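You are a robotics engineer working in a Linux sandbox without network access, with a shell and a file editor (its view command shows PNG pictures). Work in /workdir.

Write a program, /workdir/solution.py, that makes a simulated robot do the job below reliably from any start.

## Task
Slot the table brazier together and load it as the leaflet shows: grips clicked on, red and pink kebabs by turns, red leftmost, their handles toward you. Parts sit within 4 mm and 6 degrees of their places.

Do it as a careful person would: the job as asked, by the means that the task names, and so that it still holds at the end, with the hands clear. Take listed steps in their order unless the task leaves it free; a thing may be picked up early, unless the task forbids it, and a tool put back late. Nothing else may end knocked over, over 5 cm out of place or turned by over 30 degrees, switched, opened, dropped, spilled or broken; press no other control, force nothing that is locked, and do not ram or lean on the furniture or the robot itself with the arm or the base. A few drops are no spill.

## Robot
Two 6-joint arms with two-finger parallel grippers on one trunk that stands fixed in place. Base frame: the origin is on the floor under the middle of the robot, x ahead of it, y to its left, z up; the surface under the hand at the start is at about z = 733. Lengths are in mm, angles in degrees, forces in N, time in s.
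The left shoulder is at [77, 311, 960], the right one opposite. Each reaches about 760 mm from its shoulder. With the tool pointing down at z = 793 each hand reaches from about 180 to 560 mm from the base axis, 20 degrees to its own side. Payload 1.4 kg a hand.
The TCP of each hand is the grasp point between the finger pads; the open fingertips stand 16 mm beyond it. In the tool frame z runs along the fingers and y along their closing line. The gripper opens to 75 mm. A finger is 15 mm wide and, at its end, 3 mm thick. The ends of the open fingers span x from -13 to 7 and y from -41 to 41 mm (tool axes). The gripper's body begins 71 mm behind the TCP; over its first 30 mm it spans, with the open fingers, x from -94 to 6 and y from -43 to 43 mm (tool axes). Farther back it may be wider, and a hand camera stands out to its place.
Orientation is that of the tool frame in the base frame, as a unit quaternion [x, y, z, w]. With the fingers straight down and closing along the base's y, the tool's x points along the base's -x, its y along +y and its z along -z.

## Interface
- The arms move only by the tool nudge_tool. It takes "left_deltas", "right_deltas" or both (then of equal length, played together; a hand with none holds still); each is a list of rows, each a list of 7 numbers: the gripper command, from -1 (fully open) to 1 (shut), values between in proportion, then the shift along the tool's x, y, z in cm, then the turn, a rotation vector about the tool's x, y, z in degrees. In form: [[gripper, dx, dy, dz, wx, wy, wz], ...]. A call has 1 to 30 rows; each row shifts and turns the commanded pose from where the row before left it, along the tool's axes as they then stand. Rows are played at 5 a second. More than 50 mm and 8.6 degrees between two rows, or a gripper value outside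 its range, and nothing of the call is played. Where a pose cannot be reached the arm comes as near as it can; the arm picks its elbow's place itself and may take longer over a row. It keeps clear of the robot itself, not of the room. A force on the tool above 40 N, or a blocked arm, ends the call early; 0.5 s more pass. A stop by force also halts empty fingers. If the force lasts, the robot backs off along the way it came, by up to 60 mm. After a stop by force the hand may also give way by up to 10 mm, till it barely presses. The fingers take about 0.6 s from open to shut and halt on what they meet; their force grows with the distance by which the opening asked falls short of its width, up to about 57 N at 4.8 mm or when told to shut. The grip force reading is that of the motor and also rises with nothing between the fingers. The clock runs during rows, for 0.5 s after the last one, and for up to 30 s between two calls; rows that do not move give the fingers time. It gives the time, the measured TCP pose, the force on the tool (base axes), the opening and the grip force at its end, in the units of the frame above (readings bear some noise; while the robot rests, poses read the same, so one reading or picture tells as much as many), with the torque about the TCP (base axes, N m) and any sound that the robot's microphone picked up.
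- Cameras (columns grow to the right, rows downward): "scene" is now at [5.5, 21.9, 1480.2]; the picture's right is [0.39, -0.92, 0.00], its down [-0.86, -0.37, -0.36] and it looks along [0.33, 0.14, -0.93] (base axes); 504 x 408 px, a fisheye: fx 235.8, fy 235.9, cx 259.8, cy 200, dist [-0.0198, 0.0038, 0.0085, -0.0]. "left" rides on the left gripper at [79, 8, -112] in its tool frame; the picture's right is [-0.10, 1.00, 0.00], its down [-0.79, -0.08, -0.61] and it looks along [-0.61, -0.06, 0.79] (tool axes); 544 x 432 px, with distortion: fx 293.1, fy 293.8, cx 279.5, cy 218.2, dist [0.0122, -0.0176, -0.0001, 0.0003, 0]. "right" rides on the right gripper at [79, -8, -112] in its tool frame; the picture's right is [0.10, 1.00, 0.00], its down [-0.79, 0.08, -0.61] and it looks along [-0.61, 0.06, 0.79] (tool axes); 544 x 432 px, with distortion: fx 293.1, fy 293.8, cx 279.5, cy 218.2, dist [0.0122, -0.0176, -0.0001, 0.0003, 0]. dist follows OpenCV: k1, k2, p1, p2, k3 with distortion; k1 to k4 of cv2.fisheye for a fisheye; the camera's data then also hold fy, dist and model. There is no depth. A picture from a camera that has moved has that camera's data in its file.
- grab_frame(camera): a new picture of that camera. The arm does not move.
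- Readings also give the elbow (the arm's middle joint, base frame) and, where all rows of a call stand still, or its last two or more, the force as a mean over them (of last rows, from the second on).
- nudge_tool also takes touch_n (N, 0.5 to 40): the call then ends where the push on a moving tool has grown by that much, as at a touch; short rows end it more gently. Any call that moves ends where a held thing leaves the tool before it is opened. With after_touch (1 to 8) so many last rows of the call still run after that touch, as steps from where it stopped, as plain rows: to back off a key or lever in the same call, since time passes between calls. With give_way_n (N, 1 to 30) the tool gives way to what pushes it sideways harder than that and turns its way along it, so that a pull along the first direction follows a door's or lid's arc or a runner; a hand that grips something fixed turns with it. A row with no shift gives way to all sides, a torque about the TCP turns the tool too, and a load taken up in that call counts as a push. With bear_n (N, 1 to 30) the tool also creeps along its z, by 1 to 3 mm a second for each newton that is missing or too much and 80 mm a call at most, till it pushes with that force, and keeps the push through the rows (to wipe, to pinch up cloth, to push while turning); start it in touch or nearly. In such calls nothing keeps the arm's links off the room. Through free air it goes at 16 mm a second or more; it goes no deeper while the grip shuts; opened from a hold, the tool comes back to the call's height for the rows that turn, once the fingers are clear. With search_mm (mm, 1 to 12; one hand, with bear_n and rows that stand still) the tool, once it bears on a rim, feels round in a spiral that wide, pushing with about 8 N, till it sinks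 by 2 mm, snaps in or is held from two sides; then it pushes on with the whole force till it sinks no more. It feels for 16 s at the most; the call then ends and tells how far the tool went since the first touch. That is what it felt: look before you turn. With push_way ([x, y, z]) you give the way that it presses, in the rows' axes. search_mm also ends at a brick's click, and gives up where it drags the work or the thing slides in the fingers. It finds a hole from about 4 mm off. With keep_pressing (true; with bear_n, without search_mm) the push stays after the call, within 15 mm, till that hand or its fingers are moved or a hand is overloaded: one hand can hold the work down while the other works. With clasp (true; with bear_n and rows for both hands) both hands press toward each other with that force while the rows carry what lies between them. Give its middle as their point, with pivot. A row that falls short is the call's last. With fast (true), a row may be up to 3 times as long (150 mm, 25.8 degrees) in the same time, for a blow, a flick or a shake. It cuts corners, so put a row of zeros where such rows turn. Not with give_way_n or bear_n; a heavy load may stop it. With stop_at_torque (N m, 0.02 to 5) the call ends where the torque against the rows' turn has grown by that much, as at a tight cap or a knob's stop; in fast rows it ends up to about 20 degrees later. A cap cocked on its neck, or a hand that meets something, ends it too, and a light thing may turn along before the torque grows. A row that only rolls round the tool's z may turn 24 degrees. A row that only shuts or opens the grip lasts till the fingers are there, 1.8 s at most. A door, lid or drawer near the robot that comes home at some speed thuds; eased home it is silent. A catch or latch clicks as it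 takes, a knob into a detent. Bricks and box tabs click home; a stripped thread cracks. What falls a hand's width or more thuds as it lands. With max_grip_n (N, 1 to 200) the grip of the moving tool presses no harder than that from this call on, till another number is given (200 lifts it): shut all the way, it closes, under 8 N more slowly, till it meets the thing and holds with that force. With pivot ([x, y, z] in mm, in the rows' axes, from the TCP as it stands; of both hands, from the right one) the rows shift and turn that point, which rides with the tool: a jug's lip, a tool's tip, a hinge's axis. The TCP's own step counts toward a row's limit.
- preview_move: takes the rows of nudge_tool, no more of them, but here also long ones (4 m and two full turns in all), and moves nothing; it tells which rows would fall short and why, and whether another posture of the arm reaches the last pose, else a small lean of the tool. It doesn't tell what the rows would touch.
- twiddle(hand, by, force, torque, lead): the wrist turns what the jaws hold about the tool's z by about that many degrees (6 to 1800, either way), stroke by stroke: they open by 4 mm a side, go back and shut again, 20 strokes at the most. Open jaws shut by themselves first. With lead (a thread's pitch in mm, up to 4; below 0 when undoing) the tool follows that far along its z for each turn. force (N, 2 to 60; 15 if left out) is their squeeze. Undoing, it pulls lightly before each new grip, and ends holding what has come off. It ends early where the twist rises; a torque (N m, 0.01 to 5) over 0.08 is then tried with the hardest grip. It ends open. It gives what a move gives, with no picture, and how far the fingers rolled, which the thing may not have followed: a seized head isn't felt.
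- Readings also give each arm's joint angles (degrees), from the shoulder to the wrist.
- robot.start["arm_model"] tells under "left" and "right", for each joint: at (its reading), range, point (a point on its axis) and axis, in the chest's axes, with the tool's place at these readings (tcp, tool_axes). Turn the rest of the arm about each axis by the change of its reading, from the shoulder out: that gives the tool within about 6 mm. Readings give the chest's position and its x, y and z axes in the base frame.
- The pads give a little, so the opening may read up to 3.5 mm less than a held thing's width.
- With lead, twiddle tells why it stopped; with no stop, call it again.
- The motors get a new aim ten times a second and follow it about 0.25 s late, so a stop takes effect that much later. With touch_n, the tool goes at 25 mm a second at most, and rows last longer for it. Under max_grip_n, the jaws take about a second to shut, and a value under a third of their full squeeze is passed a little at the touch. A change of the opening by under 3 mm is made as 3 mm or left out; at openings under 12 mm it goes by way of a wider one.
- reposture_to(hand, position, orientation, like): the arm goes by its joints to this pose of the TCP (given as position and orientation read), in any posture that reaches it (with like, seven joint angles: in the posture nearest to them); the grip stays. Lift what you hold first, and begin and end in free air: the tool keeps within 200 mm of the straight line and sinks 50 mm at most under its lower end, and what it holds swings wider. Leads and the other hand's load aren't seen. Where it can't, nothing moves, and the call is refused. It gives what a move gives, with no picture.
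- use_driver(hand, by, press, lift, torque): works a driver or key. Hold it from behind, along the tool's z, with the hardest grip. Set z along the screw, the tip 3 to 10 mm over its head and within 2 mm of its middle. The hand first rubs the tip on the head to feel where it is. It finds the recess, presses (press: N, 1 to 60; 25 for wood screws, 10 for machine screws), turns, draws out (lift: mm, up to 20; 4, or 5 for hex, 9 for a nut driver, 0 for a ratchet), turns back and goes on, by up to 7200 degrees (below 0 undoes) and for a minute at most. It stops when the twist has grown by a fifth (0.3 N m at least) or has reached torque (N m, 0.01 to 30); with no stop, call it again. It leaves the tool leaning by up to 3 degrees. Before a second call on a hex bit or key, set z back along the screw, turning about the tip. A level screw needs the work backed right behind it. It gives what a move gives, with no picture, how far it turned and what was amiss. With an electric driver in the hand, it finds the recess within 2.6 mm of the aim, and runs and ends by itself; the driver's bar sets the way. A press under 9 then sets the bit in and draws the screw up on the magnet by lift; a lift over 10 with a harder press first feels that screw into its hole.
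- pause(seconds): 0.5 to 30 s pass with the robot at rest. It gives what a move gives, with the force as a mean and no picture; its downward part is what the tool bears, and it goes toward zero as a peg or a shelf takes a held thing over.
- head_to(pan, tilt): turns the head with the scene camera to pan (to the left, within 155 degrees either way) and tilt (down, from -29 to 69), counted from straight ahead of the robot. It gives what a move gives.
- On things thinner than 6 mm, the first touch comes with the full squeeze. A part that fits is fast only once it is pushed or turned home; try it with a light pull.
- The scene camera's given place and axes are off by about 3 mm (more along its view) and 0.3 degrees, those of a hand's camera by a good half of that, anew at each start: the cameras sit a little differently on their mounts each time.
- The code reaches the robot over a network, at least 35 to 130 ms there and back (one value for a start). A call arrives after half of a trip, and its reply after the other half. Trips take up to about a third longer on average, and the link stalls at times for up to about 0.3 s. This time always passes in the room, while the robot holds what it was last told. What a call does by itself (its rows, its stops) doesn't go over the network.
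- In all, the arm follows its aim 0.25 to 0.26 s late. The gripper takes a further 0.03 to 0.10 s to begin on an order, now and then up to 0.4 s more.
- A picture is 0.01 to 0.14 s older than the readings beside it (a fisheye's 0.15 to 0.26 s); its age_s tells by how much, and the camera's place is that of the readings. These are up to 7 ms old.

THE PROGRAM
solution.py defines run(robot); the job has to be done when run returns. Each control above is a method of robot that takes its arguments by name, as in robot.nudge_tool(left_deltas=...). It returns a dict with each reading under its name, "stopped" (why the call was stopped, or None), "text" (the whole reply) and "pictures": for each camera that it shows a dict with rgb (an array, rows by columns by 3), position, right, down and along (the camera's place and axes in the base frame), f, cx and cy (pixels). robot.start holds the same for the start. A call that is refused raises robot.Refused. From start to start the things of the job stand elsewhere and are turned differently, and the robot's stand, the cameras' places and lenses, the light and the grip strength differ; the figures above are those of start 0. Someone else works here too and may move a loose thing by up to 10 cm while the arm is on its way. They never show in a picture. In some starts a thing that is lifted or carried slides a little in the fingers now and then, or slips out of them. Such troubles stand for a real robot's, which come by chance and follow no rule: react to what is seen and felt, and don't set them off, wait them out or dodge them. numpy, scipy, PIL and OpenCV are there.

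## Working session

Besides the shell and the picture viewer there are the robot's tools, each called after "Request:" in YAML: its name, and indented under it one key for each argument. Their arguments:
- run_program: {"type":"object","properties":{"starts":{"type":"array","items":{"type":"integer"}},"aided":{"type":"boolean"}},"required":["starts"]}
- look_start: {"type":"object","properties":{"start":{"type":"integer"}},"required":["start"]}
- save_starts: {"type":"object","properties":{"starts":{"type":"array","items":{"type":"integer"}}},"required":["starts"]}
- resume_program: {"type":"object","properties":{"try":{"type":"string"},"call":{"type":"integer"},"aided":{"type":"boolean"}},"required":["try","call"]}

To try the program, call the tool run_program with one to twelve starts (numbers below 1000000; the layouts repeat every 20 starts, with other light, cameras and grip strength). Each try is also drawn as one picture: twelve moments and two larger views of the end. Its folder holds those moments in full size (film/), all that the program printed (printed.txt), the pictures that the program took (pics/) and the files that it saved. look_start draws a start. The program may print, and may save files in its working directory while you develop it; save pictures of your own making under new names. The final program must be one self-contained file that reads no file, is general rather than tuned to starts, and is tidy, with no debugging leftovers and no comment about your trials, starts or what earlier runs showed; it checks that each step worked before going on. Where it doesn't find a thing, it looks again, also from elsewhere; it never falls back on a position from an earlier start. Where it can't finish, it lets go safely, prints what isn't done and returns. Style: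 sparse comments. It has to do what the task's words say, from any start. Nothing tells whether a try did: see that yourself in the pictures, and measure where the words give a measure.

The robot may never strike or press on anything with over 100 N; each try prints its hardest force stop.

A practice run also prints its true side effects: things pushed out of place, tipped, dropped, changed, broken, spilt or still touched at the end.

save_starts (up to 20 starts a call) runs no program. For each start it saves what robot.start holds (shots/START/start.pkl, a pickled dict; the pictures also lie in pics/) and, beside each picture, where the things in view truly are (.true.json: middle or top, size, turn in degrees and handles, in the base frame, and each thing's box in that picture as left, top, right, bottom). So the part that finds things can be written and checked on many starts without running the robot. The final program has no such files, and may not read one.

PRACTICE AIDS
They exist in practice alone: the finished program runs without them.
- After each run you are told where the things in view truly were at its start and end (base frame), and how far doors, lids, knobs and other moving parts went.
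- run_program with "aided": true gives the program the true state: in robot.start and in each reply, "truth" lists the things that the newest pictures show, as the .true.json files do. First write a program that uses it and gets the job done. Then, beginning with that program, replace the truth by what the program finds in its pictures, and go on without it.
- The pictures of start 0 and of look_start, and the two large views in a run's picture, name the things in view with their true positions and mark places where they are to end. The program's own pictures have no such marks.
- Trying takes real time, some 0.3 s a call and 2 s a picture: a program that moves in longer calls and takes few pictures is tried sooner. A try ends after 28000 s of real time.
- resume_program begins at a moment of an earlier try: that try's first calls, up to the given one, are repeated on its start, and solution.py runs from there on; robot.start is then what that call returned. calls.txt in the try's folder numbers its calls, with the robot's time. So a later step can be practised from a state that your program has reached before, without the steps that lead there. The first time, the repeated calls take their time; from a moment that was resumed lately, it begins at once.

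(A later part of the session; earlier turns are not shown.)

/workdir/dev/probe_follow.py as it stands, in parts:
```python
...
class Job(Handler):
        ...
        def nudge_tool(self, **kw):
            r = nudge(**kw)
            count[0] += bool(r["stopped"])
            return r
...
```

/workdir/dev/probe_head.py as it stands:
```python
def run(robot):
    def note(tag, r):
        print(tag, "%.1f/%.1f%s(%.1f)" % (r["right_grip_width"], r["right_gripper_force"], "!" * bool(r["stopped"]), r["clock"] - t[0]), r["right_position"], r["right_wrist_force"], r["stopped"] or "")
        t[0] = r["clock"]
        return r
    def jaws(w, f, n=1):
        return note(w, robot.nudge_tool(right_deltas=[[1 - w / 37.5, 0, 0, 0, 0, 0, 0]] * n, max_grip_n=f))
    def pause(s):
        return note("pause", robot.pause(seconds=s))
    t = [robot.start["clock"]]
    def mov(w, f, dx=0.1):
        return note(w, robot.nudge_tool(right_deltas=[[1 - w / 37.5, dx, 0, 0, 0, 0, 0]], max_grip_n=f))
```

Request:
run_program:
  starts: [504,505,506,507,508,509,510,511,512,513,514,515]

```text
start 504: the program ran to its end; ended at 973 s after 566 calls; force stops 0; side effects: none; picture: runs/126_start504/film.png
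truly, at the start (base frame, mm): brazier base middle [465.0, 123.0, 747.0], turned -91.0 degrees; brazier end plate middle [500.0, 430.0, 801.0], turned -90.0 degrees; notched side plate middle [390.0, 430.0, 776.0], turned -90.0 degrees; brazier end plate middle [630.0, 481.0, 746.0], turned -94.0 degrees; notched side plate middle [445.0, 430.0, 776.0], turned -90.0 degrees; coal grate middle [283.0, 442.0, 749.0], turned 91.0 degrees; charcoal briquette middle [315.0, 184.0, 749.0], turned 100.0 degrees; charcoal briquette middle [272.0, 39.0, 749.0], turned 71.0 degrees; lamb cube kebab middle [463.0, -146.0, 751.0], turned -103.0 degrees; minced kebab middle [441.0, -237.0, 751.0], turned -103.0 degrees; lamb cube kebab middle [452.0, -192.0, 751.0], turned -103.0 degrees; minced kebab middle [409.0, -375.0, 751.0], turned -103.0 degrees; lamb cube kebab middle [420.0, -329.0, 751.0], turned -103.0 degrees; minced kebab middle [430.0, -283.0, 751.0], turned -103.0 degrees; wooden carrying grip middle [223.0, -168.0, 739.0], turned 86.0 degrees; wooden carrying grip middle [216.0, -277.0, 739.0], turned 103.0 degrees
truly, at the end (base frame, mm): brazier base middle [477.0, 88.0, 747.0], turned -86.0 degrees; brazier end plate middle [468.0, 209.0, 803.0], turned -176.0 degrees; notched side plate middle [412.0, 83.0, 808.0], turned 94.0 degrees; brazier end plate middle [486.0, -34.0, 803.0], turned 4.0 degrees; notched side plate middle [542.0, 93.0, 808.0], turned -86.0 degrees; coal grate middle [477.0, 88.0, 791.0], turned 94.0 degrees; charcoal briquette middle [480.0, 21.0, 795.0], turned 94.0 degrees; charcoal briquette middle [472.0, 155.0, 795.0], turned 94.0 degrees; lamb cube kebab middle [436.0, 181.0, 839.0], turned -86.0 degrees; minced kebab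 middle [438.0, 141.0, 839.0], turned -86.0 degrees; lamb cube kebab middle [441.0, 105.0, 839.0], turned -86.0 degrees; minced kebab middle [451.0, -9.0, 839.0], turned -86.0 degrees; lamb cube kebab middle [447.0, 29.0, 839.0], turned -86.0 degrees; minced kebab middle [442.0, 67.0, 839.0], turned -86.0 degrees; wooden carrying grip middle [468.0, 209.0, 863.0], turned -175.0 degrees; wooden carrying grip middle [486.0, -34.0, 863.0], turned 5.0 degrees
the brazier is assembled and loaded

start 505: the program ran to its end; ended at 1159 s after 611 calls; force stops 0; side effects: none; picture: runs/126_start505/film.png
truly, at the start (base frame, mm): brazier base middle [483.0, -2.0, 747.0], turned -91.0 degrees; brazier end plate middle [550.0, 330.0, 801.0], turned -90.0 degrees; notched side plate middle [440.0, 330.0, 776.0], turned -90.0 degrees; brazier end plate middle [671.0, 305.0, 745.0], turned -112.0 degrees; notched side plate middle [495.0, 330.0, 776.0], turned -90.0 degrees; coal grate middle [337.0, 457.0, 749.0], turned 88.0 degrees; charcoal briquette middle [307.0, 209.0, 749.0], turned -43.0 degrees; charcoal briquette middle [294.0, -56.0, 749.0], turned -149.0 degrees; lamb cube kebab middle [477.0, -258.0, 751.0], turned -81.0 degrees; minced kebab middle [492.0, -351.0, 751.0], turned -81.0 degrees; lamb cube kebab middle [484.0, -305.0, 751.0], turned -81.0 degrees; minced kebab middle [514.0, -490.0, 751.0], turned -81.0 degrees; lamb cube kebab middle [507.0, -444.0, 751.0], turned -81.0 degrees; minced kebab middle [499.0, -398.0, 751.0], turned -81.0 degrees; wooden carrying grip middle [276.0, -195.0, 739.0], turned -100.0 degrees; wooden carrying grip middle [298.0, -383.0, 739.0], turned -98.0 degrees
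truly, at the end (base frame, mm): brazier base middle [476.0, -38.0, 747.0], turned -92.0 degrees; brazier end plate middle [479.0, 84.0, 803.0], turned 178.0 degrees; notched side plate middle [411.0, -36.0, 808.0], turned 89.0 degrees; brazier end plate middle [473.0, -159.0, 803.0], turned -1.0 degrees; notched side plate middle [540.0, -39.0, 808.0], turned 89.0 degrees; coal grate middle [475.0, -39.0, 791.0], turned 88.0 degrees; charcoal briquette middle [477.0, 31.0, 795.0], turned -91.0 degrees; charcoal briquette middle [474.0, -105.0, 795.0], turned -91.0 degrees; lamb cube kebab middle [442.0, -18.0, 839.0], turned -91.0 degrees; minced kebab middle [443.0, 21.0, 839.0], turned -91.0 degrees; lamb cube kebab middle [443.0, 59.0, 839.0], turned -91.0 degrees; minced kebab middle [440.0, -131.0, 839.0], turned -91.0 degrees; lamb cube kebab middle [439.0, -93.0, 839.0], turned -91.0 degrees; minced kebab middle [439.0, -56.0, 839.0], turned -91.0 degrees; wooden carrying grip middle [473.0, -159.0, 863.0], turned -1.0 degrees; wooden carrying grip middle [479.0, 84.0, 863.0], turned 178.0 degrees
setback: no end_plate found
the brazier is assembled and loaded

start 506: the program ran to its end; ended at 978 s after 566 calls; force stops 0; side effects: none; picture: runs/126_start506/film.png
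truly, at the start (base frame, mm): brazier base middle [488.0, 82.0, 747.0], turned -91.0 degrees; brazier end plate middle [500.0, 430.0, 801.0], turned -90.0 degrees; notched side plate middle [390.0, 430.0, 776.0], turned -90.0 degrees; brazier end plate middle [601.0, 370.0, 750.0], turned 76.0 degrees; notched side plate middle [445.0, 430.0, 776.0], turned -90.0 degrees; coal grate middle [287.0, 454.0, 749.0], turned -91.0 degrees; charcoal briquette middle [279.0, 224.0, 749.0], turned -100.0 degrees; charcoal briquette middle [249.0, 109.0, 749.0], turned -126.0 degrees; lamb cube kebab middle [448.0, -150.0, 751.0], turned -91.0 degrees; minced kebab middle [447.0, -244.0, 751.0], turned -91.0 degrees; lamb cube kebab middle [448.0, -197.0, 751.0], turned -91.0 degrees; minced kebab middle [445.0, -385.0, 751.0], turned -91.0 degrees; lamb cube kebab middle [445.0, -338.0, 751.0], turned -91.0 degrees; minced kebab middle [446.0, -291.0, 751.0], turned -91.0 degrees; wooden carrying grip middle [291.0, -44.0, 739.0], turned -136.0 degrees; wooden carrying grip middle [217.0, -283.0, 739.0], turned -33.0 degrees
truly, at the end (base frame, mm): brazier base middle [464.0, 68.0, 747.0], turned -90.0 degrees; brazier end plate middle [464.0, 190.0, 803.0], turned 180.0 degrees; notched side plate middle [399.0, 69.0, 808.0], turned 90.0 degrees; brazier end plate middle [463.0, -53.0, 803.0], turned 0.0 degrees; notched side plate middle [528.0, 69.0, 808.0], turned 90.0 degrees; coal grate middle [464.0, 69.0, 791.0], turned -90.0 degrees; charcoal briquette middle [464.0, 137.0, 795.0], turned -90.0 degrees; charcoal briquette middle [463.0, 1.0, 795.0], turned -90.0 degrees; lamb cube kebab middle [429.0, 163.0, 839.0], turned -90.0 degrees; minced kebab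 middle [428.0, 50.0, 839.0], turned -90.0 degrees; lamb cube kebab middle [428.0, 12.0, 839.0], turned -90.0 degrees; minced kebab middle [429.0, 125.0, 839.0], turned -90.0 degrees; lamb cube kebab middle [429.0, 88.0, 839.0], turned -90.0 degrees; minced kebab middle [430.0, -27.0, 839.0], turned -90.0 degrees; wooden carrying grip middle [464.0, 190.0, 863.0], turned 180.0 degrees; wooden carrying grip middle [463.0, -53.0, 863.0], turned -180.0 degrees
setback: lost sight of end_plate1
setback: end_plate2 has slipped out of the fingers
the brazier is assembled and loaded

start 507: the program ran to its end; ended at 1039 s after 577 calls; force stops 0; side effects: none; picture: runs/126_start507/film.png
truly, at the start (base frame, mm): brazier base middle [487.0, 194.0, 747.0], turned -178.0 degrees; brazier end plate middle [500.0, 480.0, 801.0], turned -90.0 degrees; notched side plate middle [390.0, 480.0, 776.0], turned -90.0 degrees; brazier end plate middle [555.0, 480.0, 801.0], turned -90.0 degrees; notched side plate middle [445.0, 480.0, 776.0], turned -90.0 degrees; coal grate middle [267.0, 498.0, 749.0], turned -84.0 degrees; charcoal briquette middle [242.0, 286.0, 749.0], turned 60.0 degrees; charcoal briquette middle [286.0, 174.0, 749.0], turned -96.0 degrees; lamb cube kebab middle [429.0, -104.0, 751.0], turned -73.0 degrees; minced kebab middle [456.0, -194.0, 751.0], turned -73.0 degrees; lamb cube kebab middle [443.0, -149.0, 751.0], turned -73.0 degrees; minced kebab middle [496.0, -329.0, 751.0], turned -73.0 degrees; lamb cube kebab middle [483.0, -284.0, 751.0], turned -73.0 degrees; minced kebab middle [469.0, -239.0, 751.0], turned -73.0 degrees; wooden carrying grip middle [275.0, 77.0, 739.0], turned 93.0 degrees; wooden carrying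 grip middle [235.0, -214.0, 739.0], turned 100.0 degrees
truly, at the end (base frame, mm): brazier base middle [462.0, 125.0, 747.0], turned 102.0 degrees; brazier end plate middle [436.0, 244.0, 803.0], turned -168.0 degrees; notched side plate middle [398.0, 112.0, 808.0], turned 102.0 degrees; brazier end plate middle [488.0, 6.0, 803.0], turned -168.0 degrees; notched side plate middle [525.0, 138.0, 808.0], turned 102.0 degrees; coal grate middle [461.0, 126.0, 791.0], turned -78.0 degrees; charcoal briquette middle [476.0, 59.0, 795.0], turned 102.0 degrees; charcoal briquette middle [448.0, 191.0, 795.0], turned -78.0 degrees; lamb cube kebab middle [408.0, 210.0, 839.0], turned -78.0 degrees; minced kebab middle [447.0, 24.0, 839.0], turned -78.0 degrees; lamb cube kebab middle [439.0, 62.0, 839.0], turned -78.0 degrees; minced kebab middle [416.0, 173.0, 839.0], turned -78.0 degrees; lamb cube kebab middle [424.0, 136.0, 839.0], turned -78.0 degrees; minced kebab middle [433.0, 100.0, 839.0], turned -78.0 degrees; wooden carrying grip middle [436.0, 244.0, 863.0], turned -168.0 degrees; wooden carrying grip middle [488.0, 6.0, 863.0], turned -168.0 degrees
the brazier is assembled and loaded

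start 508: the program ran to its end; ended at 1019 s after 532 calls; force stops 0; side effects: none; picture: runs/126_start508/film.png
truly, at the start (base frame, mm): brazier base middle [519.0, 0.0, 747.0], turned -78.0 degrees; brazier end plate middle [550.0, 330.0, 801.0], turned -90.0 degrees; notched side plate middle [440.0, 330.0, 776.0], turned -90.0 degrees; brazier end plate middle [668.0, 365.0, 745.0], turned -57.0 degrees; notched side plate middle [495.0, 330.0, 776.0], turned -90.0 degrees; coal grate middle [346.0, 384.0, 749.0], turned -87.0 degrees; charcoal briquette middle [328.0, 198.0, 749.0], turned 99.0 degrees; charcoal briquette middle [316.0, 22.0, 749.0], turned 86.0 degrees; lamb cube kebab middle [535.0, -266.0, 751.0], turned -100.0 degrees; minced kebab middle [519.0, -358.0, 751.0], turned -100.0 degrees; lamb cube kebab middle [527.0, -312.0, 751.0], turned -100.0 degrees; minced kebab middle [496.0, -497.0, 751.0], turned -100.0 degrees; lamb cube kebab middle [503.0, -451.0, 751.0], turned -100.0 degrees; minced kebab middle [511.0, -405.0, 751.0], turned -100.0 degrees; wooden carrying grip middle [304.0, -88.0, 739.0], turned -142.0 degrees; wooden carrying grip middle [278.0, -228.0, 739.0], turned 148.0 degrees
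truly, at the end (base frame, mm): brazier base middle [487.0, -1.0, 747.0], turned -79.0 degrees; brazier end plate middle [464.0, 119.0, 803.0], turned -169.0 degrees; notched side plate middle [423.0, -13.0, 808.0], turned 101.0 degrees; brazier end plate middle [509.0, -121.0, 803.0], turned 11.0 degrees; notched side plate middle [551.0, 11.0, 808.0], turned 101.0 degrees; coal grate middle [487.0, -2.0, 791.0], turned -79.0 degrees; charcoal briquette middle [500.0, -68.0, 795.0], turned 101.0 degrees; charcoal briquette middle [473.0, 66.0, 795.0], turned 101.0 degrees; lamb cube kebab middle [464.0, -63.0, 839.0], turned -79.0 degrees; minced kebab middle [456.0, -26.0, 839.0], turned -79.0 degrees; lamb cube kebab middle [449.0, 11.0, 839.0], turned -79.0 degrees; minced kebab middle [471.0, -100.0, 839.0], turned -79.0 degrees; lamb cube kebab middle [435.0, 87.0, 839.0], turned -79.0 degrees; minced kebab middle [442.0, 48.0, 839.0], turned -79.0 degrees; wooden carrying grip middle [464.0, 118.0, 863.0], turned -169.0 degrees; wooden carrying grip middle [509.0, -121.0, 863.0], turned 12.0 degrees
the brazier is assembled and loaded

start 509: the program ran to its end; ended at 1289 s after 702 calls; force stops 0; side effects: mangal minced broken; picture: runs/126_start509/film.png
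truly, at the start (base frame, mm): brazier base middle [524.0, 94.0, 747.0], turned 172.0 degrees; brazier end plate middle [550.0, 380.0, 801.0], turned -90.0 degrees; notched side plate middle [440.0, 380.0, 776.0], turned -90.0 degrees; brazier end plate middle [701.0, 368.0, 744.0], turned -15.0 degrees; notched side plate middle [495.0, 380.0, 776.0], turned -90.0 degrees; coal grate middle [313.0, 384.0, 749.0], turned -87.0 degrees; charcoal briquette middle [302.0, 96.0, 749.0], turned -4.0 degrees; charcoal briquette middle [398.0, -73.0, 749.0], turned -175.0 degrees; lamb cube kebab middle [500.0, -198.0, 751.0], turned -88.0 degrees; minced kebab middle [503.0, -292.0, 751.0], turned -88.0 degrees; lamb cube kebab middle [501.0, -245.0, 751.0], turned -88.0 degrees; minced kebab middle [507.0, -433.0, 751.0], turned -88.0 degrees; lamb cube kebab middle [506.0, -386.0, 751.0], turned -88.0 degrees; minced kebab middle [504.0, -339.0, 751.0], turned -88.0 degrees; wooden carrying grip middle [293.0, -184.0, 739.0], turned 33.0 degrees; wooden carrying grip middle [311.0, -321.0, 739.0], turned 110.0 degrees
truly, at the end (base frame, mm): brazier base middle [492.0, 49.0, 747.0], turned -81.0 degrees; brazier end plate middle [473.0, 170.0, 803.0], turned 9.0 degrees; notched side plate middle [427.0, 40.0, 808.0], turned 99.0 degrees; brazier end plate middle [510.0, -71.0, 803.0], turned 9.0 degrees; notched side plate middle [556.0, 60.0, 808.0], turned 99.0 degrees; coal grate middle [490.0, 51.0, 791.0], turned -81.0 degrees; charcoal briquette middle [503.0, -18.0, 795.0], turned 99.0 degrees; charcoal briquette middle [481.0, 117.0, 795.0], turned -81.0 degrees; lamb cube kebab middle [441.0, 138.0, 839.0], turned -81.0 degrees; minced kebab middle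 [471.0, -49.0, 839.0], turned -81.0 degrees; lamb cube kebab middle [454.0, 63.0, 839.0], turned -81.0 degrees; minced kebab middle [449.0, 100.0, 839.0], turned -80.0 degrees; lamb cube kebab middle [466.0, -12.0, 839.0], turned -81.0 degrees; minced kebab middle [459.0, 25.0, 839.0], turned -81.0 degrees; wooden carrying grip middle [473.0, 170.0, 863.0], turned -171.0 degrees; wooden carrying grip middle [510.0, -71.0, 863.0], turned 9.0 degrees
setback: end_plate2 has slipped out of the fingers
setback: lost sight of end_plate2
the brazier is assembled and loaded

start 510: the program ran to its end; ended at 1041 s after 628 calls; force stops 0; side effects: none; picture: runs/126_start510/film.png
truly, at the start (base frame, mm): brazier base middle [439.0, 113.0, 747.0], turned -93.0 degrees; brazier end plate middle [500.0, 430.0, 801.0], turned -90.0 degrees; notched side plate middle [390.0, 430.0, 776.0], turned -90.0 degrees; brazier end plate middle [652.0, 434.0, 795.0], turned 22.0 degrees; notched side plate middle [445.0, 430.0, 776.0], turned -90.0 degrees; coal grate middle [259.0, 447.0, 749.0], turned -89.0 degrees; charcoal briquette middle [264.0, 214.0, 749.0], turned -97.0 degrees; charcoal briquette middle [273.0, 75.0, 749.0], turned 124.0 degrees; lamb cube kebab middle [468.0, -134.0, 751.0], turned -96.0 degrees; minced kebab middle [459.0, -227.0, 751.0], turned -96.0 degrees; lamb cube kebab middle [463.0, -181.0, 751.0], turned -96.0 degrees; minced kebab middle [444.0, -368.0, 751.0], turned -96.0 degrees; lamb cube kebab middle [449.0, -321.0, 751.0], turned -96.0 degrees; minced kebab middle [454.0, -274.0, 751.0], turned -96.0 degrees; wooden carrying grip middle [269.0, -36.0, 739.0], turned -177.0 degrees; wooden carrying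 grip middle [249.0, -222.0, 739.0], turned 25.0 degrees
truly, at the end (base frame, mm): brazier base middle [472.0, 95.0, 747.0], turned -85.0 degrees; brazier end plate middle [462.0, 217.0, 803.0], turned -175.0 degrees; notched side plate middle [407.0, 90.0, 809.0], turned 95.0 degrees; brazier end plate middle [483.0, -25.0, 804.0], turned 5.0 degrees; notched side plate middle [537.0, 101.0, 809.0], turned -85.0 degrees; coal grate middle [473.0, 97.0, 791.0], turned -85.0 degrees; charcoal briquette middle [476.0, 28.0, 794.0], turned -85.0 degrees; charcoal briquette middle [466.0, 163.0, 795.0], turned 96.0 degrees; lamb cube kebab middle [427.0, 186.0, 839.0], turned -84.0 degrees; minced kebab middle [433.0, 148.0, 839.0], turned -85.0 degrees; lamb cube kebab middle [437.0, 111.0, 839.0], turned -85.0 degrees; minced kebab middle [437.0, 72.0, 839.0], turned -85.0 degrees; lamb cube kebab middle [441.0, 35.0, 839.0], turned -85.0 degrees; minced kebab middle [446.0, -2.0, 839.0], turned -85.0 degrees; wooden carrying grip middle [462.0, 216.0, 863.0], turned -175.0 degrees; wooden carrying grip middle [483.0, -24.0, 863.0], turned 5.0 degrees
setback: lost sight of base
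the brazier is assembled and loaded

start 511: the program ran to its end; ended at 1015 s after 574 calls; force stops 0; side effects: none; picture: runs/126_start511/film.png
truly, at the start (base frame, mm): brazier base middle [528.0, 110.0, 747.0], turned -85.0 degrees; brazier end plate middle [550.0, 430.0, 801.0], turned -90.0 degrees; notched side plate middle [440.0, 430.0, 776.0], turned -90.0 degrees; brazier end plate middle [721.0, 449.0, 744.0], turned -101.0 degrees; notched side plate middle [495.0, 430.0, 776.0], turned -90.0 degrees; coal grate middle [322.0, 449.0, 749.0], turned -92.0 degrees; charcoal briquette middle [309.0, 240.0, 749.0], turned 96.0 degrees; charcoal briquette middle [371.0, 222.0, 749.0], turned -87.0 degrees; lamb cube kebab middle [520.0, -137.0, 751.0], turned -87.0 degrees; minced kebab middle [525.0, -231.0, 751.0], turned -87.0 degrees; lamb cube kebab middle [523.0, -184.0, 751.0], turned -87.0 degrees; minced kebab middle [534.0, -371.0, 751.0], turned -87.0 degrees; lamb cube kebab middle [531.0, -324.0, 751.0], turned -87.0 degrees; minced kebab middle [528.0, -278.0, 751.0], turned -87.0 degrees; wooden carrying grip middle [340.0, -25.0, 739.0], turned -153.0 degrees; wooden carrying grip middle [323.0, -174.0, 746.0], turned -101.0 degrees
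truly, at the end (base frame, mm): brazier base middle [490.0, 92.0, 747.0], turned -80.0 degrees; brazier end plate middle [469.0, 211.0, 804.0], turned 10.0 degrees; notched side plate middle [426.0, 80.0, 808.0], turned 100.0 degrees; brazier end plate middle [511.0, -29.0, 803.0], turned -170.0 degrees; notched side plate middle [554.0, 103.0, 809.0], turned 100.0 degrees; coal grate middle [491.0, 91.0, 791.0], turned -80.0 degrees; charcoal briquette middle [501.0, 25.0, 795.0], turned 100.0 degrees; charcoal briquette middle [479.0, 158.0, 795.0], turned -80.0 degrees; lamb cube kebab middle [441.0, 180.0, 839.0], turned -80.0 degrees; minced kebab middle [472.0, -7.0, 839.0], turned -80.0 degrees; lamb cube kebab middle [466.0, 29.0, 839.0], turned -81.0 degrees; minced kebab middle [447.0, 142.0, 839.0], turned -80.0 degrees; lamb cube kebab middle [450.0, 104.0, 839.0], turned -80.0 degrees; minced kebab middle [457.0, 66.0, 839.0], turned -80.0 degrees; wooden carrying grip middle [510.0, -29.0, 863.0], turned 10.0 degrees; wooden carrying grip middle [469.0, 211.0, 863.0], turned 9.0 degrees
the brazier is assembled and loaded

start 512: the program ran to its end; ended at 1056 s after 620 calls; force stops 0; side effects: none; picture: runs/126_start512/film.png
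truly, at the start (base frame, mm): brazier base middle [473.0, -1.0, 747.0], turned 86.0 degrees; brazier end plate middle [500.0, 330.0, 801.0], turned -90.0 degrees; notched side plate middle [390.0, 330.0, 776.0], turned -90.0 degrees; brazier end plate middle [668.0, 298.0, 744.0], turned 88.0 degrees; notched side plate middle [445.0, 330.0, 776.0], turned -90.0 degrees; coal grate middle [284.0, 351.0, 749.0], turned -91.0 degrees; charcoal briquette middle [241.0, 88.0, 749.0], turned 134.0 degrees; charcoal briquette middle [268.0, -118.0, 749.0], turned -50.0 degrees; lamb cube kebab middle [441.0, -228.0, 751.0], turned -87.0 degrees; minced kebab middle [446.0, -322.0, 751.0], turned -87.0 degrees; lamb cube kebab middle [444.0, -275.0, 751.0], turned -87.0 degrees; minced kebab middle [455.0, -462.0, 751.0], turned -87.0 degrees; lamb cube kebab middle [452.0, -415.0, 751.0], turned -87.0 degrees; minced kebab middle [449.0, -368.0, 751.0], turned -87.0 degrees; wooden carrying grip middle [230.0, -224.0, 739.0], turned -77.0 degrees; wooden carrying grip middle [239.0, -435.0, 739.0], turned 37.0 degrees
truly, at the end (base frame, mm): brazier base middle [470.0, 3.0, 747.0], turned 103.0 degrees; brazier end plate middle [442.0, 122.0, 803.0], turned -167.0 degrees; notched side plate middle [406.0, -11.0, 808.0], turned 103.0 degrees; brazier end plate middle [496.0, -116.0, 803.0], turned 13.0 degrees; notched side plate middle [532.0, 18.0, 808.0], turned -77.0 degrees; coal grate middle [470.0, 4.0, 791.0], turned -77.0 degrees; charcoal briquette middle [485.0, -63.0, 795.0], turned 103.0 degrees; charcoal briquette middle [454.0, 70.0, 795.0], turned -77.0 degrees; lamb cube kebab middle [433.0, 14.0, 839.0], turned -78.0 degrees; minced kebab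 middle [439.0, -22.0, 839.0], turned -77.0 degrees; lamb cube kebab middle [448.0, -60.0, 839.0], turned -77.0 degrees; minced kebab middle [422.0, 51.0, 839.0], turned -77.0 degrees; lamb cube kebab middle [415.0, 89.0, 839.0], turned -77.0 degrees; minced kebab middle [457.0, -96.0, 839.0], turned -77.0 degrees; wooden carrying grip middle [496.0, -116.0, 863.0], turned 13.0 degrees; wooden carrying grip middle [442.0, 122.0, 863.0], turned -167.0 degrees
the brazier is assembled and loaded

start 513: the program ran to its end; ended at 965 s after 533 calls; force stops 0; side effects: none; picture: runs/126_start513/film.png
truly, at the start (base frame, mm): brazier base middle [493.0, 84.0, 747.0], turned -91.0 degrees; brazier end plate middle [484.0, 408.0, 801.0], turned 87.0 degrees; notched side plate middle [390.0, 430.0, 776.0], turned -90.0 degrees; brazier end plate middle [690.0, 450.0, 744.0], turned -127.0 degrees; notched side plate middle [445.0, 430.0, 776.0], turned -90.0 degrees; coal grate middle [263.0, 472.0, 749.0], turned -86.0 degrees; charcoal briquette middle [304.0, 217.0, 749.0], turned -64.0 degrees; charcoal briquette middle [312.0, -7.0, 749.0], turned 77.0 degrees; lamb cube kebab middle [471.0, -147.0, 751.0], turned -84.0 degrees; minced kebab middle [481.0, -240.0, 751.0], turned -84.0 degrees; lamb cube kebab middle [476.0, -194.0, 751.0], turned -84.0 degrees; minced kebab middle [494.0, -381.0, 751.0], turned -84.0 degrees; lamb cube kebab middle [490.0, -334.0, 751.0], turned -84.0 degrees; minced kebab middle [485.0, -287.0, 751.0], turned -84.0 degrees; wooden carrying grip middle [231.0, -12.0, 739.0], turned 81.0 degrees; wooden carrying grip middle [278.0, -148.0, 746.0], turned -64.0 degrees
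truly, at the end (base frame, mm): brazier base middle [481.0, 79.0, 747.0], turned -92.0 degrees; brazier end plate middle [484.0, 201.0, 803.0], turned -2.0 degrees; notched side plate middle [416.0, 80.0, 808.0], turned 88.0 degrees; brazier end plate middle [478.0, -43.0, 803.0], turned -2.0 degrees; notched side plate middle [546.0, 77.0, 808.0], turned 88.0 degrees; coal grate middle [480.0, 80.0, 791.0], turned -92.0 degrees; charcoal briquette middle [482.0, 146.0, 795.0], turned -92.0 degrees; charcoal briquette middle [478.0, 11.0, 795.0], turned 88.0 degrees; lamb cube kebab middle [450.0, 175.0, 839.0], turned -91.0 degrees; minced kebab middle [446.0, 61.0, 839.0], turned -92.0 degrees; lamb cube kebab middle [447.0, 98.0, 839.0], turned -92.0 degrees; minced kebab middle [448.0, 137.0, 839.0], turned -91.0 degrees; lamb cube kebab middle [444.0, 23.0, 839.0], turned -92.0 degrees; minced kebab middle [442.0, -15.0, 839.0], turned -91.0 degrees; wooden carrying grip middle [478.0, -43.0, 863.0], turned -2.0 degrees; wooden carrying grip middle [484.0, 201.0, 863.0], turned -2.0 degrees
setback: lost sight of grate
the brazier is assembled and loaded

start 514: the program ran to its end; ended at 897 s after 506 calls; force stops 0; side effects: none; picture: runs/126_start514/film.png
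truly, at the start (base frame, mm): brazier base middle [507.0, 111.0, 747.0], turned -87.0 degrees; brazier end plate middle [550.0, 430.0, 801.0], turned -90.0 degrees; notched side plate middle [440.0, 430.0, 776.0], turned -90.0 degrees; brazier end plate middle [605.0, 430.0, 801.0], turned -90.0 degrees; notched side plate middle [495.0, 430.0, 776.0], turned -90.0 degrees; coal grate middle [337.0, 404.0, 749.0], turned -88.0 degrees; charcoal briquette middle [317.0, 172.0, 749.0], turned 111.0 degrees; charcoal briquette middle [330.0, -14.0, 749.0], turned 30.0 degrees; lamb cube kebab middle [495.0, -148.0, 751.0], turned -92.0 degrees; minced kebab middle [492.0, -242.0, 751.0], turned -92.0 degrees; lamb cube kebab middle [493.0, -195.0, 751.0], turned -92.0 degrees; minced kebab middle [488.0, -383.0, 751.0], turned -92.0 degrees; lamb cube kebab middle [489.0, -336.0, 751.0], turned -92.0 degrees; minced kebab middle [491.0, -289.0, 751.0], turned -92.0 degrees; wooden carrying grip middle [304.0, -167.0, 739.0], turned 66.0 degrees; wooden carrying grip middle [281.0, -275.0, 746.0], turned -63.0 degrees
truly, at the end (base frame, mm): brazier base middle [500.0, 91.0, 747.0], turned -82.0 degrees; brazier end plate middle [483.0, 212.0, 803.0], turned 8.0 degrees; notched side plate middle [436.0, 82.0, 808.0], turned 98.0 degrees; brazier end plate middle [517.0, -30.0, 803.0], turned -172.0 degrees; notched side plate middle [565.0, 100.0, 808.0], turned 98.0 degrees; coal grate middle [501.0, 92.0, 791.0], turned -82.0 degrees; charcoal briquette middle [490.0, 158.0, 795.0], turned 98.0 degrees; charcoal briquette middle [509.0, 24.0, 795.0], turned -82.0 degrees; lamb cube kebab middle [454.0, 181.0, 839.0], turned -82.0 degrees; minced kebab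 middle [458.0, 143.0, 839.0], turned -82.0 degrees; lamb cube kebab middle [463.0, 105.0, 839.0], turned -82.0 degrees; minced kebab middle [467.0, 67.0, 839.0], turned -82.0 degrees; lamb cube kebab middle [473.0, 29.0, 839.0], turned -82.0 degrees; minced kebab middle [479.0, -8.0, 839.0], turned -82.0 degrees; wooden carrying grip middle [517.0, -30.0, 863.0], turned -172.0 degrees; wooden carrying grip middle [483.0, 211.0, 863.0], turned 8.0 degrees
setback: lost sight of grip2
the brazier is assembled and loaded

start 515: the program ran to its end; ended at 1051 s after 597 calls; force stops 0; side effects: none; picture: runs/126_start515/film.png
truly, at the start (base frame, mm): brazier base middle [516.0, 77.0, 747.0], turned -172.0 degrees; brazier end plate middle [550.0, 380.0, 801.0], turned -90.0 degrees; notched side plate middle [440.0, 380.0, 776.0], turned -90.0 degrees; brazier end plate middle [681.0, 407.0, 744.0], turned -63.0 degrees; notched side plate middle [495.0, 380.0, 776.0], turned -90.0 degrees; coal grate middle [327.0, 332.0, 749.0], turned 90.0 degrees; charcoal briquette middle [292.0, 134.0, 749.0], turned 95.0 degrees; charcoal briquette middle [303.0, -223.0, 749.0], turned 88.0 degrees; lamb cube kebab middle [487.0, -159.0, 751.0], turned -74.0 degrees; minced kebab middle [513.0, -250.0, 751.0], turned -74.0 degrees; lamb cube kebab middle [500.0, -205.0, 751.0], turned -74.0 degrees; minced kebab middle [551.0, -386.0, 751.0], turned -74.0 degrees; lamb cube kebab middle [539.0, -340.0, 751.0], turned -74.0 degrees; minced kebab middle [526.0, -295.0, 751.0], turned -74.0 degrees; wooden carrying grip middle [285.0, -68.0, 739.0], turned -127.0 degrees; wooden carrying grip middle [264.0, -321.0, 746.0], turned -91.0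 degrees
truly, at the end (base frame, mm): brazier base middle [497.0, 60.0, 747.0], turned -77.0 degrees; brazier end plate middle [469.0, 178.0, 803.0], turned -167.0 degrees; notched side plate middle [433.0, 45.0, 808.0], turned 103.0 degrees; brazier end plate middle [525.0, -59.0, 803.0], turned 13.0 degrees; notched side plate middle [560.0, 75.0, 808.0], turned 103.0 degrees; coal grate middle [498.0, 62.0, 791.0], turned 104.0 degrees; charcoal briquette middle [482.0, 126.0, 795.0], turned 104.0 degrees; charcoal briquette middle [513.0, -6.0, 795.0], turned 103.0 degrees; lamb cube kebab middle [441.0, 144.0, 839.0], turned -77.0 degrees; minced kebab middle [467.0, 34.0, 839.0], turned -77.0 degrees; lamb cube kebab middle [457.0, 71.0, 839.0], turned -77.0 degrees; minced kebab middle [485.0, -40.0, 839.0], turned -77.0 degrees; lamb cube kebab middle [475.0, -3.0, 839.0], turned -77.0 degrees; minced kebab middle [452.0, 107.0, 839.0], turned -77.0 degrees; wooden carrying grip middle [469.0, 178.0, 863.0], turned -167.0 degrees; wooden carrying grip middle [525.0, -58.0, 863.0], turned 13.0 degrees
setback: end_plate1 has slipped out of the fingers
setback: lost sight of briquette2
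the brazier is assembled and loaded
```

```bash
cd /workdir && python3 - <<'E'
import glob
for d in sorted(glob.glob('runs/126_*')+glob.glob('runs/111_*')+glob.glob('runs/10[2-7]_*')):
    L=[l.split() for l in open(d+'/calls.txt')]
    t=[float(l[1]) for l in L]
    out=[]
    for i,l in enumerate(L):
        if l[3]=='pause' and t[i]-t[i-1]<1.9 and i+1<len(L):
            out.append('%s:%.1f,%.1f'%(l[0],t[i-1]-t[i-2],t[i+1]-t[i]))
    print(d,*out)
E
```

```text
runs/102_start344 485:1.7,0.8 510:1.0,0.8 536:1.1,0.8
runs/102_start345 526:1.2,0.8 557:1.2,0.8 581:1.2,0.7
runs/102_start346 477:1.2,0.8 501:1.2,0.8 528:1.1,0.7
runs/102_start347 512:1.7,0.8 539:1.1,0.7 563:1.4,0.8
runs/103_start348 464:2.1,1.3 496:1.1,0.7 521:1.2,0.8
runs/103_start349 551:1.4,1.2 575:1.2,0.8 599:1.3,0.8
runs/103_start350 473:1.1,0.7 499:1.2,0.8 524:1.1,0.7
runs/103_start351 492:1.2,0.8 516:1.0,0.7 545:1.6,0.7 569:1.2,0.8
runs/103_start352 637:1.2,0.8 662:1.0,0.8 686:1.3,0.8
runs/103_start353 474:1.0,0.8 499:1.8,1.6 524:1.2,0.8 549:1.0,0.8
runs/103_start354 411:1.5,0.9 436:1.2,0.8 461:1.2,0.8
runs/103_start355 498:1.7,0.8 531:1.1,0.7 555:1.3,0.8
runs/103_start356 495:1.1,0.7 515:1.1,0.8 538:1.4,0.8 563:1.1,0.7
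runs/103_start357 532:1.3,0.7 557:1.7,0.8 583:1.3,0.8
runs/103_start358 547:1.1,0.7 573:1.3,0.7 600:1.0,0.8
runs/103_start359 510:1.4,0.8 537:1.8,0.8 583:1.1,0.8
runs/104_start360 467:1.2,0.9 492:1.0,0.8
runs/104_start361 528:1.0,0.8 556:1.8,0.8 587:1.0,0.8
runs/104_start362 442:1.1,0.8 469:1.2,0.7 494:1.3,0.8
runs/104_start363 464:1.4,0.8 489:1.5,0.8 515:1.2,0.8 539:1.2,0.8
runs/105_start360 467:1.2,0.9 492:1.0,0.8
runs/106_start360 467:1.2,0.9 492:1.0,0.9
runs/107_start380 513:1.2,0.8 537:1.1,0.7 570:1.1,0.8
runs/107_start381 588:1.2,0.8 616:1.0,0.8 643:1.4,0.8
runs/107_start382 401:1.2,0.7 426:1.0,0.8 452:1.2,0.7
runs/107_start383
runs/107_start384 494:1.1,0.8 519:1.2,0.8 543:1.0,0.8
runs/107_start385 498:1.0,0.8 523:1.3,0.8 548:1.2,1.2
runs/107_start386 593:1.0,0.7 617:1.2,0.8 643:1.2,0.8
runs/107_start387 546:1.4,0.8 573:1.3,0.8 598:1.5,0.9
runs/107_start388 470:1.1,0.7 494:1.2,0.8 517:1.4,0.8
runs/107_start389 624:1.3,0.8 649:1.2,0.7 674:1.2,0.7
runs/107_start390 400:1.2,0.8 423:1.2,0.8 450:1.2,0.8
runs/107_start391 458:1.9,0.9 484:1.1,0.9 507:1.3,0.9
runs/111_start392 558:1.2,0.8 584:1.6,0.9 611:1.2,0.9
runs/111_start393 539:1.2,0.9 565:1.2,0.8 590:1.5,0.8 621:1.4,0.8
runs/111_start394 432:1.0,0.8 460:1.1,0.8 489:1.4,0.7
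runs/111_start395 498:1.2,0.8 523:1.2,0.8 548:1.3,0.8
runs/111_start396 523:1.3,0.7 549:1.1,0.7 575:1.2,0.7
runs/111_start397 537:1.4,0.8 566:1.3,0.8 593:1.2,0.8
runs/111_start398 573:1.3,0.7 599:1.2,0.8 622:1.2,0.8 662:1.2,1.6
runs/111_start399 462:1.4,0.7 486:1.2,0.8 511:1.0,0.8
runs/111_start500 483:1.2,0.9 508:1.5,0.8 536:1.2,0.8
runs/111_start501 557:1.4,1.3 581:1.2,0.9 606:1.4,0.9
runs/111_start502 406:1.2,0.7 429:1.1,0.9 453:1.7,1.3
runs/111_start503 462:1.2,1.2 488:1.0,0.8 512:1.1,0.8
runs/126_start504 490:1.0,0.7 517:1.0,0.8 543:1.1,0.8
runs/126_start505 535:1.1,0.8 561:1.2,0.7 589:1.7,1.2
runs/126_start506 495:1.2,0.7 520:1.0,0.8 545:1.1,0.8
runs/126_start507 500:1.0,0.8 527:1.2,0.8 555:1.2,0.8
runs/126_start508 460:1.2,0.9 485:1.8,0.9 508:1.4,1.3
runs/126_start509 625:1.3,1.5 651:1.1,0.7 678:1.2,0.8
runs/126_start510 550:1.2,0.8 577:1.2,0.8 604:1.0,0.8
runs/126_start511 497:1.1,0.8 525:1.2,0.8 553:1.2,0.8
runs/126_start512 549:1.7,0.7 573:1.2,0.7 599:1.1,0.7
runs/126_start513 463:1.1,0.8 486:1.2,0.7 512:1.4,0.8
runs/126_start514 437:1.2,0.8 460:1.2,0.8 485:1.2,0.8
runs/126_start515 523:1.4,0.8 549:1.4,0.8 573:1.8,0.8
```

```bash
cd /workdir && (cat dev/probe_head.py; echo "    note('start', robot.start); jaws(0, 3.5); r = pause(1); jaws(r['right_grip_width'] - 0.15, 3.5); pause(1)") > solution.py; sed -n 620,632p runs/126_start509/calls.txt
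```

```text
620 1153.7 s grab_frame
621 1154.8 s nudge_tool
622 1156.0 s nudge_tool
623 1157.1 s nudge_tool
624 1158.4 s nudge_tool
625 1159.9 s pause
626 1161.4 s nudge_tool
627 1163.4 s nudge_tool
628 1163.4 s grab_frame
629 1170.0 s nudge_tool
630 1170.0 s grab_frame
631 1171.3 s nudge_tool
632 1176.2 s nudge_tool
```

Request:
resume_program:
  try: "126_start509"
  call: 623

```text
start 509: the program ran to its end; ended at 1163 s after 4 calls; force stops 0; side effects: mangal minced broken; mangal minced is still touched; picture: runs/127_start509/film.png
truly, at the start (base frame, mm): brazier base middle [524.0, 94.0, 747.0], turned 172.0 degrees; brazier end plate middle [550.0, 380.0, 801.0], turned -90.0 degrees; notched side plate middle [440.0, 380.0, 776.0], turned -90.0 degrees; brazier end plate middle [701.0, 368.0, 744.0], turned -15.0 degrees; notched side plate middle [495.0, 380.0, 776.0], turned -90.0 degrees; coal grate middle [313.0, 384.0, 749.0], turned -87.0 degrees; charcoal briquette middle [302.0, 96.0, 749.0], turned -4.0 degrees; charcoal briquette middle [398.0, -73.0, 749.0], turned -175.0 degrees; lamb cube kebab middle [500.0, -198.0, 751.0], turned -88.0 degrees; minced kebab middle [503.0, -292.0, 751.0], turned -88.0 degrees; lamb cube kebab middle [501.0, -245.0, 751.0], turned -88.0 degrees; minced kebab middle [507.0, -433.0, 751.0], turned -88.0 degrees; lamb cube kebab middle [506.0, -386.0, 751.0], turned -88.0 degrees; minced kebab middle [504.0, -339.0, 751.0], turned -88.0 degrees; wooden carrying grip middle [293.0, -184.0, 739.0], turned 33.0 degrees; wooden carrying grip middle [311.0, -321.0, 739.0], turned 110.0 degrees
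truly, at the end (base frame, mm): brazier base middle [492.0, 49.0, 747.0], turned -81.0 degrees; brazier end plate middle [473.0, 170.0, 803.0], turned 9.0 degrees; notched side plate middle [427.0, 40.0, 808.0], turned 99.0 degrees; brazier end plate middle [510.0, -71.0, 803.0], turned 9.0 degrees; notched side plate middle [556.0, 60.0, 808.0], turned 99.0 degrees; coal grate middle [490.0, 51.0, 791.0], turned -81.0 degrees; charcoal briquette middle [503.0, -18.0, 795.0], turned 99.0 degrees; charcoal briquette middle [481.0, 117.0, 795.0], turned -81.0 degrees; lamb cube kebab middle [441.0, 138.0, 839.0], turned -81.0 degrees; minced kebab middle [503.0, -292.0, 751.0], turned -88.0 degrees; lamb cube kebab middle [454.0, 63.0, 839.0], turned -81.0 degrees; minced kebab middle [508.0, -434.0, 751.0], turned -88.0 degrees; lamb cube kebab middle [466.0, -12.0, 839.0], turned -81.0 degrees; minced kebab middle [504.0, -339.0, 751.0], turned -88.0 degrees; wooden carrying grip middle [473.0, 170.0, 863.0], turned -171.0 degrees; wooden carrying grip middle [510.0, -71.0, 863.0], turned 9.0 degrees
start 32.0/0.0(0.0) [499.5, -433.2, 754.2] [-4.5, 1.6, 1.7] 
0 25.4/2.6(1.3) [500.4, -433.7, 754.5] [-0.1, -0.4, 0.7] 
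pause 20.2/15.4(1.5) [500.4, -433.9, 754.5] [-2.6, 0.0, 2.3] 
20.05 20.0/7.8(1.5) [500.5, -433.9, 754.4] [-0.5, 1.0, 1.6] 
pause 20.6/2.9(1.6) [500.5, -433.9, 754.4] [-0.6, 0.4, 1.4]
```

```bash
cd /workdir && cat > dev/probe_late.py <<'E'
import numpy as np
LIMIT, N = 2, 70
def run(robot):
    def timed(r):
        r["dt"], t[0] = r["clock"] - t[0], r["clock"]
        return r
    def jaws(w, f):
        return timed(robot.nudge_tool(right_deltas=[[1 - w / 37.5, 0, 0, 0, 0, 0, 0]], max_grip_n=f))
    def say(r): return "%.1f/%.1f%s" % (r["right_grip_width"], r["right_gripper_force"], "!" * bool(r["stopped"]))
    t, out, bad = [robot.start["clock"]], [], 0
    rng = np.random.default_rng(0)
    for k in range(N):
        s = jaws(31.5 + rng.uniform(-1.5, 1.5), LIMIT)["right_grip_width"]
        r = jaws(0, LIMIT)
        p = timed(robot.pause(seconds=1))
        out.append("%.1f:" % s + say(r) + "(%.1f)" % r["dt"] * (r["dt"] > 1.35) + (">>" + say(p)) * (abs(p["right_grip_width"] - r["right_grip_width"]) > 0.3))
        bad = bad + 1 if p["right_grip_width"] + p["right_gripper_force"] / 1.3 < 24.5 else 0
        if bad > 2: break
    print(len(out), *out)
    jaws(32, LIMIT)
E
cp dev/probe_late.py solution.py
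```

```text
(no output)
```

Request:
resume_program:
  try: "126_start509"
  call: 623

```text
start 509: the program ran to its end; ended at 1305 s after 121 calls; force stops 0; side effects: mangal minced broken; picture: runs/128_start509/film.png
truly, at the start (base frame, mm): brazier base middle [524.0, 94.0, 747.0], turned 172.0 degrees; brazier end plate middle [550.0, 380.0, 801.0], turned -90.0 degrees; notched side plate middle [440.0, 380.0, 776.0], turned -90.0 degrees; brazier end plate middle [701.0, 368.0, 744.0], turned -15.0 degrees; notched side plate middle [495.0, 380.0, 776.0], turned -90.0 degrees; coal grate middle [313.0, 384.0, 749.0], turned -87.0 degrees; charcoal briquette middle [302.0, 96.0, 749.0], turned -4.0 degrees; charcoal briquette middle [398.0, -73.0, 749.0], turned -175.0 degrees; lamb cube kebab middle [500.0, -198.0, 751.0], turned -88.0 degrees; minced kebab middle [503.0, -292.0, 751.0], turned -88.0 degrees; lamb cube kebab middle [501.0, -245.0, 751.0], turned -88.0 degrees; minced kebab middle [507.0, -433.0, 751.0], turned -88.0 degrees; lamb cube kebab middle [506.0, -386.0, 751.0], turned -88.0 degrees; minced kebab middle [504.0, -339.0, 751.0], turned -88.0 degrees; wooden carrying grip middle [293.0, -184.0, 739.0], turned 33.0 degrees; wooden carrying grip middle [311.0, -321.0, 739.0], turned 110.0 degrees
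truly, at the end (base frame, mm): brazier base middle [492.0, 49.0, 747.0], turned -81.0 degrees; brazier end plate middle [473.0, 170.0, 803.0], turned 9.0 degrees; notched side plate middle [427.0, 40.0, 808.0], turned 99.0 degrees; brazier end plate middle [510.0, -71.0, 803.0], turned 9.0 degrees; notched side plate middle [556.0, 60.0, 808.0], turned 99.0 degrees; coal grate middle [490.0, 51.0, 791.0], turned -81.0 degrees; charcoal briquette middle [503.0, -18.0, 795.0], turned 99.0 degrees; charcoal briquette middle [481.0, 117.0, 795.0], turned -81.0 degrees; lamb cube kebab middle [441.0, 138.0, 839.0], turned -81.0 degrees; minced kebab middle [503.0, -292.0, 751.0], turned -88.0 degrees; lamb cube kebab middle [454.0, 63.0, 839.0], turned -81.0 degrees; minced kebab middle [509.0, -433.0, 751.0], turned -88.0 degrees; lamb cube kebab middle [466.0, -12.0, 839.0], turned -81.0 degrees; minced kebab middle [504.0, -339.0, 751.0], turned -88.0 degrees; wooden carrying grip middle [473.0, 170.0, 863.0], turned -171.0 degrees; wooden carrying grip middle [510.0, -71.0, 863.0], turned 9.0 degrees
40 32.0:25.2/1.7 30.4:23.6/4.8 30.4:23.6/5.0 30.4:23.6/4.7 32.6:25.8/1.5 32.8:26.0/1.3 32.0:23.4/6.0 32.2:25.6/1.9 31.6:25.0/3.0 33.0:24.6/3.0 32.8:26.0/1.8 30.0:26.2/1.4>>23.2/5.7 32.2:25.6/1.9 30.6:24.4/3.5 32.4:25.6/1.9 30.8:25.2/2.3 32.0:23.4/5.0 31.2:24.8/2.3 30.8:23.8/4.0 30.8:25.2/2.2 30.4:23.6/5.1 30.4:26.8/3.1>>21.2/17.1 32.0:23.4/2.2 32.4:23.8/2.4 31.8:23.2/2.0 31.2:24.6/2.4>>23.6/0.3 33.4:23.8/2.6 33.0:24.4/2.2 32.4:25.8/1.4(1.4) 31.8:25.2/2.7 32.2:25.6/2.6 31.6:25.2/2.1 30.0:24.4/2.0 32.4:24.0/2.6 32.0:25.2/1.9 31.2:24.6/2.3 31.6:20.6/16.6(1.7)>>17.8/15.0 32.6:20.0/2.1(1.6) 33.0:20.4/1.7(1.6) 30.6:21.8/2.1
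```

```bash
cd /workdir && cat > dev/probe_modes.py <<'E'
import numpy as np
LIMIT, N, SEED = 2.5, 120, 1
MODES = [("quick", 5, 0.05), ("wide", 14, 0)]
def run(robot):
    def timed(r):
        r["dt"], t[0] = r["clock"] - t[0], r["clock"]
        return r
    def jaws(w, f, dx=0):
        return timed(robot.nudge_tool(right_deltas=[[1 - w / 37.5, dx, 0, 0, 0, 0, 0]], max_grip_n=f))
    def say(r): return "%.1f/%.1f%s" % (r["right_grip_width"], r["right_gripper_force"], "!" * bool(r["stopped"]))
    t, out, cs = [robot.start["clock"]], [], [26.6] * 3
    rng = np.random.default_rng(SEED)
    for k in range(N):
        name, extra, dx = MODES[k % len(MODES)]
        c = min(np.median(cs[-3:]), 26.6)
        if c < 16: break
        jaws(c + extra + rng.uniform(-1, 1), LIMIT, 0)
        r = jaws(0, LIMIT, dx)
        p = jaws(r["right_grip_width"] - 0.15, LIMIT, -dx)
        out.append(name[0] + say(r) + "(%.1f)" % r["dt"] + (">>" + say(p) + "(%.1f)" % p["dt"]) * (abs(p["right_grip_width"] - r["right_grip_width"]) > 0.3 or p["dt"] > 1.1))
        cs.append(p["right_grip_width"] + min(p["right_gripper_force"], 6) / 1.5)
    print(len(out), *out)
    jaws(32, LIMIT)
E
cp dev/probe_modes.py solution.py
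```

```text
(no output)
```

Request:
resume_program:
  try: "126_start509"
  call: 623

```text
start 509: the program ran to its end; ended at 1327 s after 151 calls; force stops 0; side effects: mangal minced broken; picture: runs/129_start509/film.png
truly, at the start (base frame, mm): brazier base middle [524.0, 94.0, 747.0], turned 172.0 degrees; brazier end plate middle [550.0, 380.0, 801.0], turned -90.0 degrees; notched side plate middle [440.0, 380.0, 776.0], turned -90.0 degrees; brazier end plate middle [701.0, 368.0, 744.0], turned -15.0 degrees; notched side plate middle [495.0, 380.0, 776.0], turned -90.0 degrees; coal grate middle [313.0, 384.0, 749.0], turned -87.0 degrees; charcoal briquette middle [302.0, 96.0, 749.0], turned -4.0 degrees; charcoal briquette middle [398.0, -73.0, 749.0], turned -175.0 degrees; lamb cube kebab middle [500.0, -198.0, 751.0], turned -88.0 degrees; minced kebab middle [503.0, -292.0, 751.0], turned -88.0 degrees; lamb cube kebab middle [501.0, -245.0, 751.0], turned -88.0 degrees; minced kebab middle [507.0, -433.0, 751.0], turned -88.0 degrees; lamb cube kebab middle [506.0, -386.0, 751.0], turned -88.0 degrees; minced kebab middle [504.0, -339.0, 751.0], turned -88.0 degrees; wooden carrying grip middle [293.0, -184.0, 739.0], turned 33.0 degrees; wooden carrying grip middle [311.0, -321.0, 739.0], turned 110.0 degrees
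truly, at the end (base frame, mm): brazier base middle [492.0, 49.0, 747.0], turned -81.0 degrees; brazier end plate middle [473.0, 170.0, 803.0], turned 9.0 degrees; notched side plate middle [427.0, 40.0, 808.0], turned 99.0 degrees; brazier end plate middle [510.0, -71.0, 803.0], turned 9.0 degrees; notched side plate middle [556.0, 60.0, 808.0], turned 99.0 degrees; coal grate middle [490.0, 51.0, 791.0], turned -81.0 degrees; charcoal briquette middle [503.0, -18.0, 795.0], turned 99.0 degrees; charcoal briquette middle [481.0, 117.0, 795.0], turned -81.0 degrees; lamb cube kebab middle [441.0, 138.0, 839.0], turned -81.0 degrees; minced kebab middle [503.0, -292.0, 751.0], turned -88.0 degrees; lamb cube kebab middle [454.0, 63.0, 839.0], turned -81.0 degrees; minced kebab middle [509.0, -433.0, 751.0], turned -88.0 degrees; lamb cube kebab middle [466.0, -12.0, 839.0], turned -81.0 degrees; minced kebab middle [504.0, -339.0, 751.0], turned -88.0 degrees; wooden carrying grip middle [473.0, 170.0, 863.0], turned -171.0 degrees; wooden carrying grip middle [510.0, -71.0, 863.0], turned 9.0 degrees
50 q25.2/1.2(1.2)>>25.2/2.2(1.6) w25.6/1.6(1.7) q25.2/2.0(1.0) w24.0/3.9(1.6) q24.8/2.7(1.2) w25.2/2.7(1.8) q25.6/2.4(1.2) w25.0/2.6(1.8) q23.2/5.0(1.3) w24.4/3.9(1.6) q25.6/2.3(1.1)>>25.6/1.7(1.6) w25.2/2.2(1.8) q27.4/2.8(1.1) w26.0/2.7(1.7) q25.4/1.7(1.2) w25.0/2.4(1.8) q24.8/2.3(1.2) w25.2/1.9(1.7) q24.8/2.7(1.2) w24.6/2.7(1.8)>>24.6/2.9(1.2) q25.2/2.7(1.2) w24.8/2.9(1.7) q21.2/11.6(2.0)>>21.2/0.0(1.2) w17.6/2.6(2.3) q18.0/2.7(1.3) w18.4/2.5(1.8) q17.8/2.3(1.2) w17.6/2.1(1.7) q18.0/3.1(1.2) w19.4/2.8(1.8) q19.0/2.3(1.1) w18.4/2.7(1.7) q17.2/3.0(1.4) w17.0/3.3(1.8) q18.4/2.2(1.1) w17.2/4.0(2.0) q17.6/1.8(1.2) w18.0/3.2(1.8) q19.4/1.7(1.1) w17.8/2.1(1.7) q19.4/1.7(1.0)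 w17.2/3.0(2.0) q18.4/2.1(1.1) w18.0/3.0(1.8) q19.2/2.1(1.2) w18.6/2.4(1.7) q19.2/1.8(1.2) w17.6/2.6(2.0) q15.6/6.4(1.8)>>15.2/0.0(1.3) w13.6/2.5(2.1)
```

```bash
cd /workdir && sed -e 's/^LIMIT, N, SEED = .*/LIMIT, N, SEED = 2.5, 220, 2/' -e 's/^MODES = .*/MODES = [("wide", 14, 0)]/' dev/probe_modes.py > solution.py
```

```text
(no output)
```

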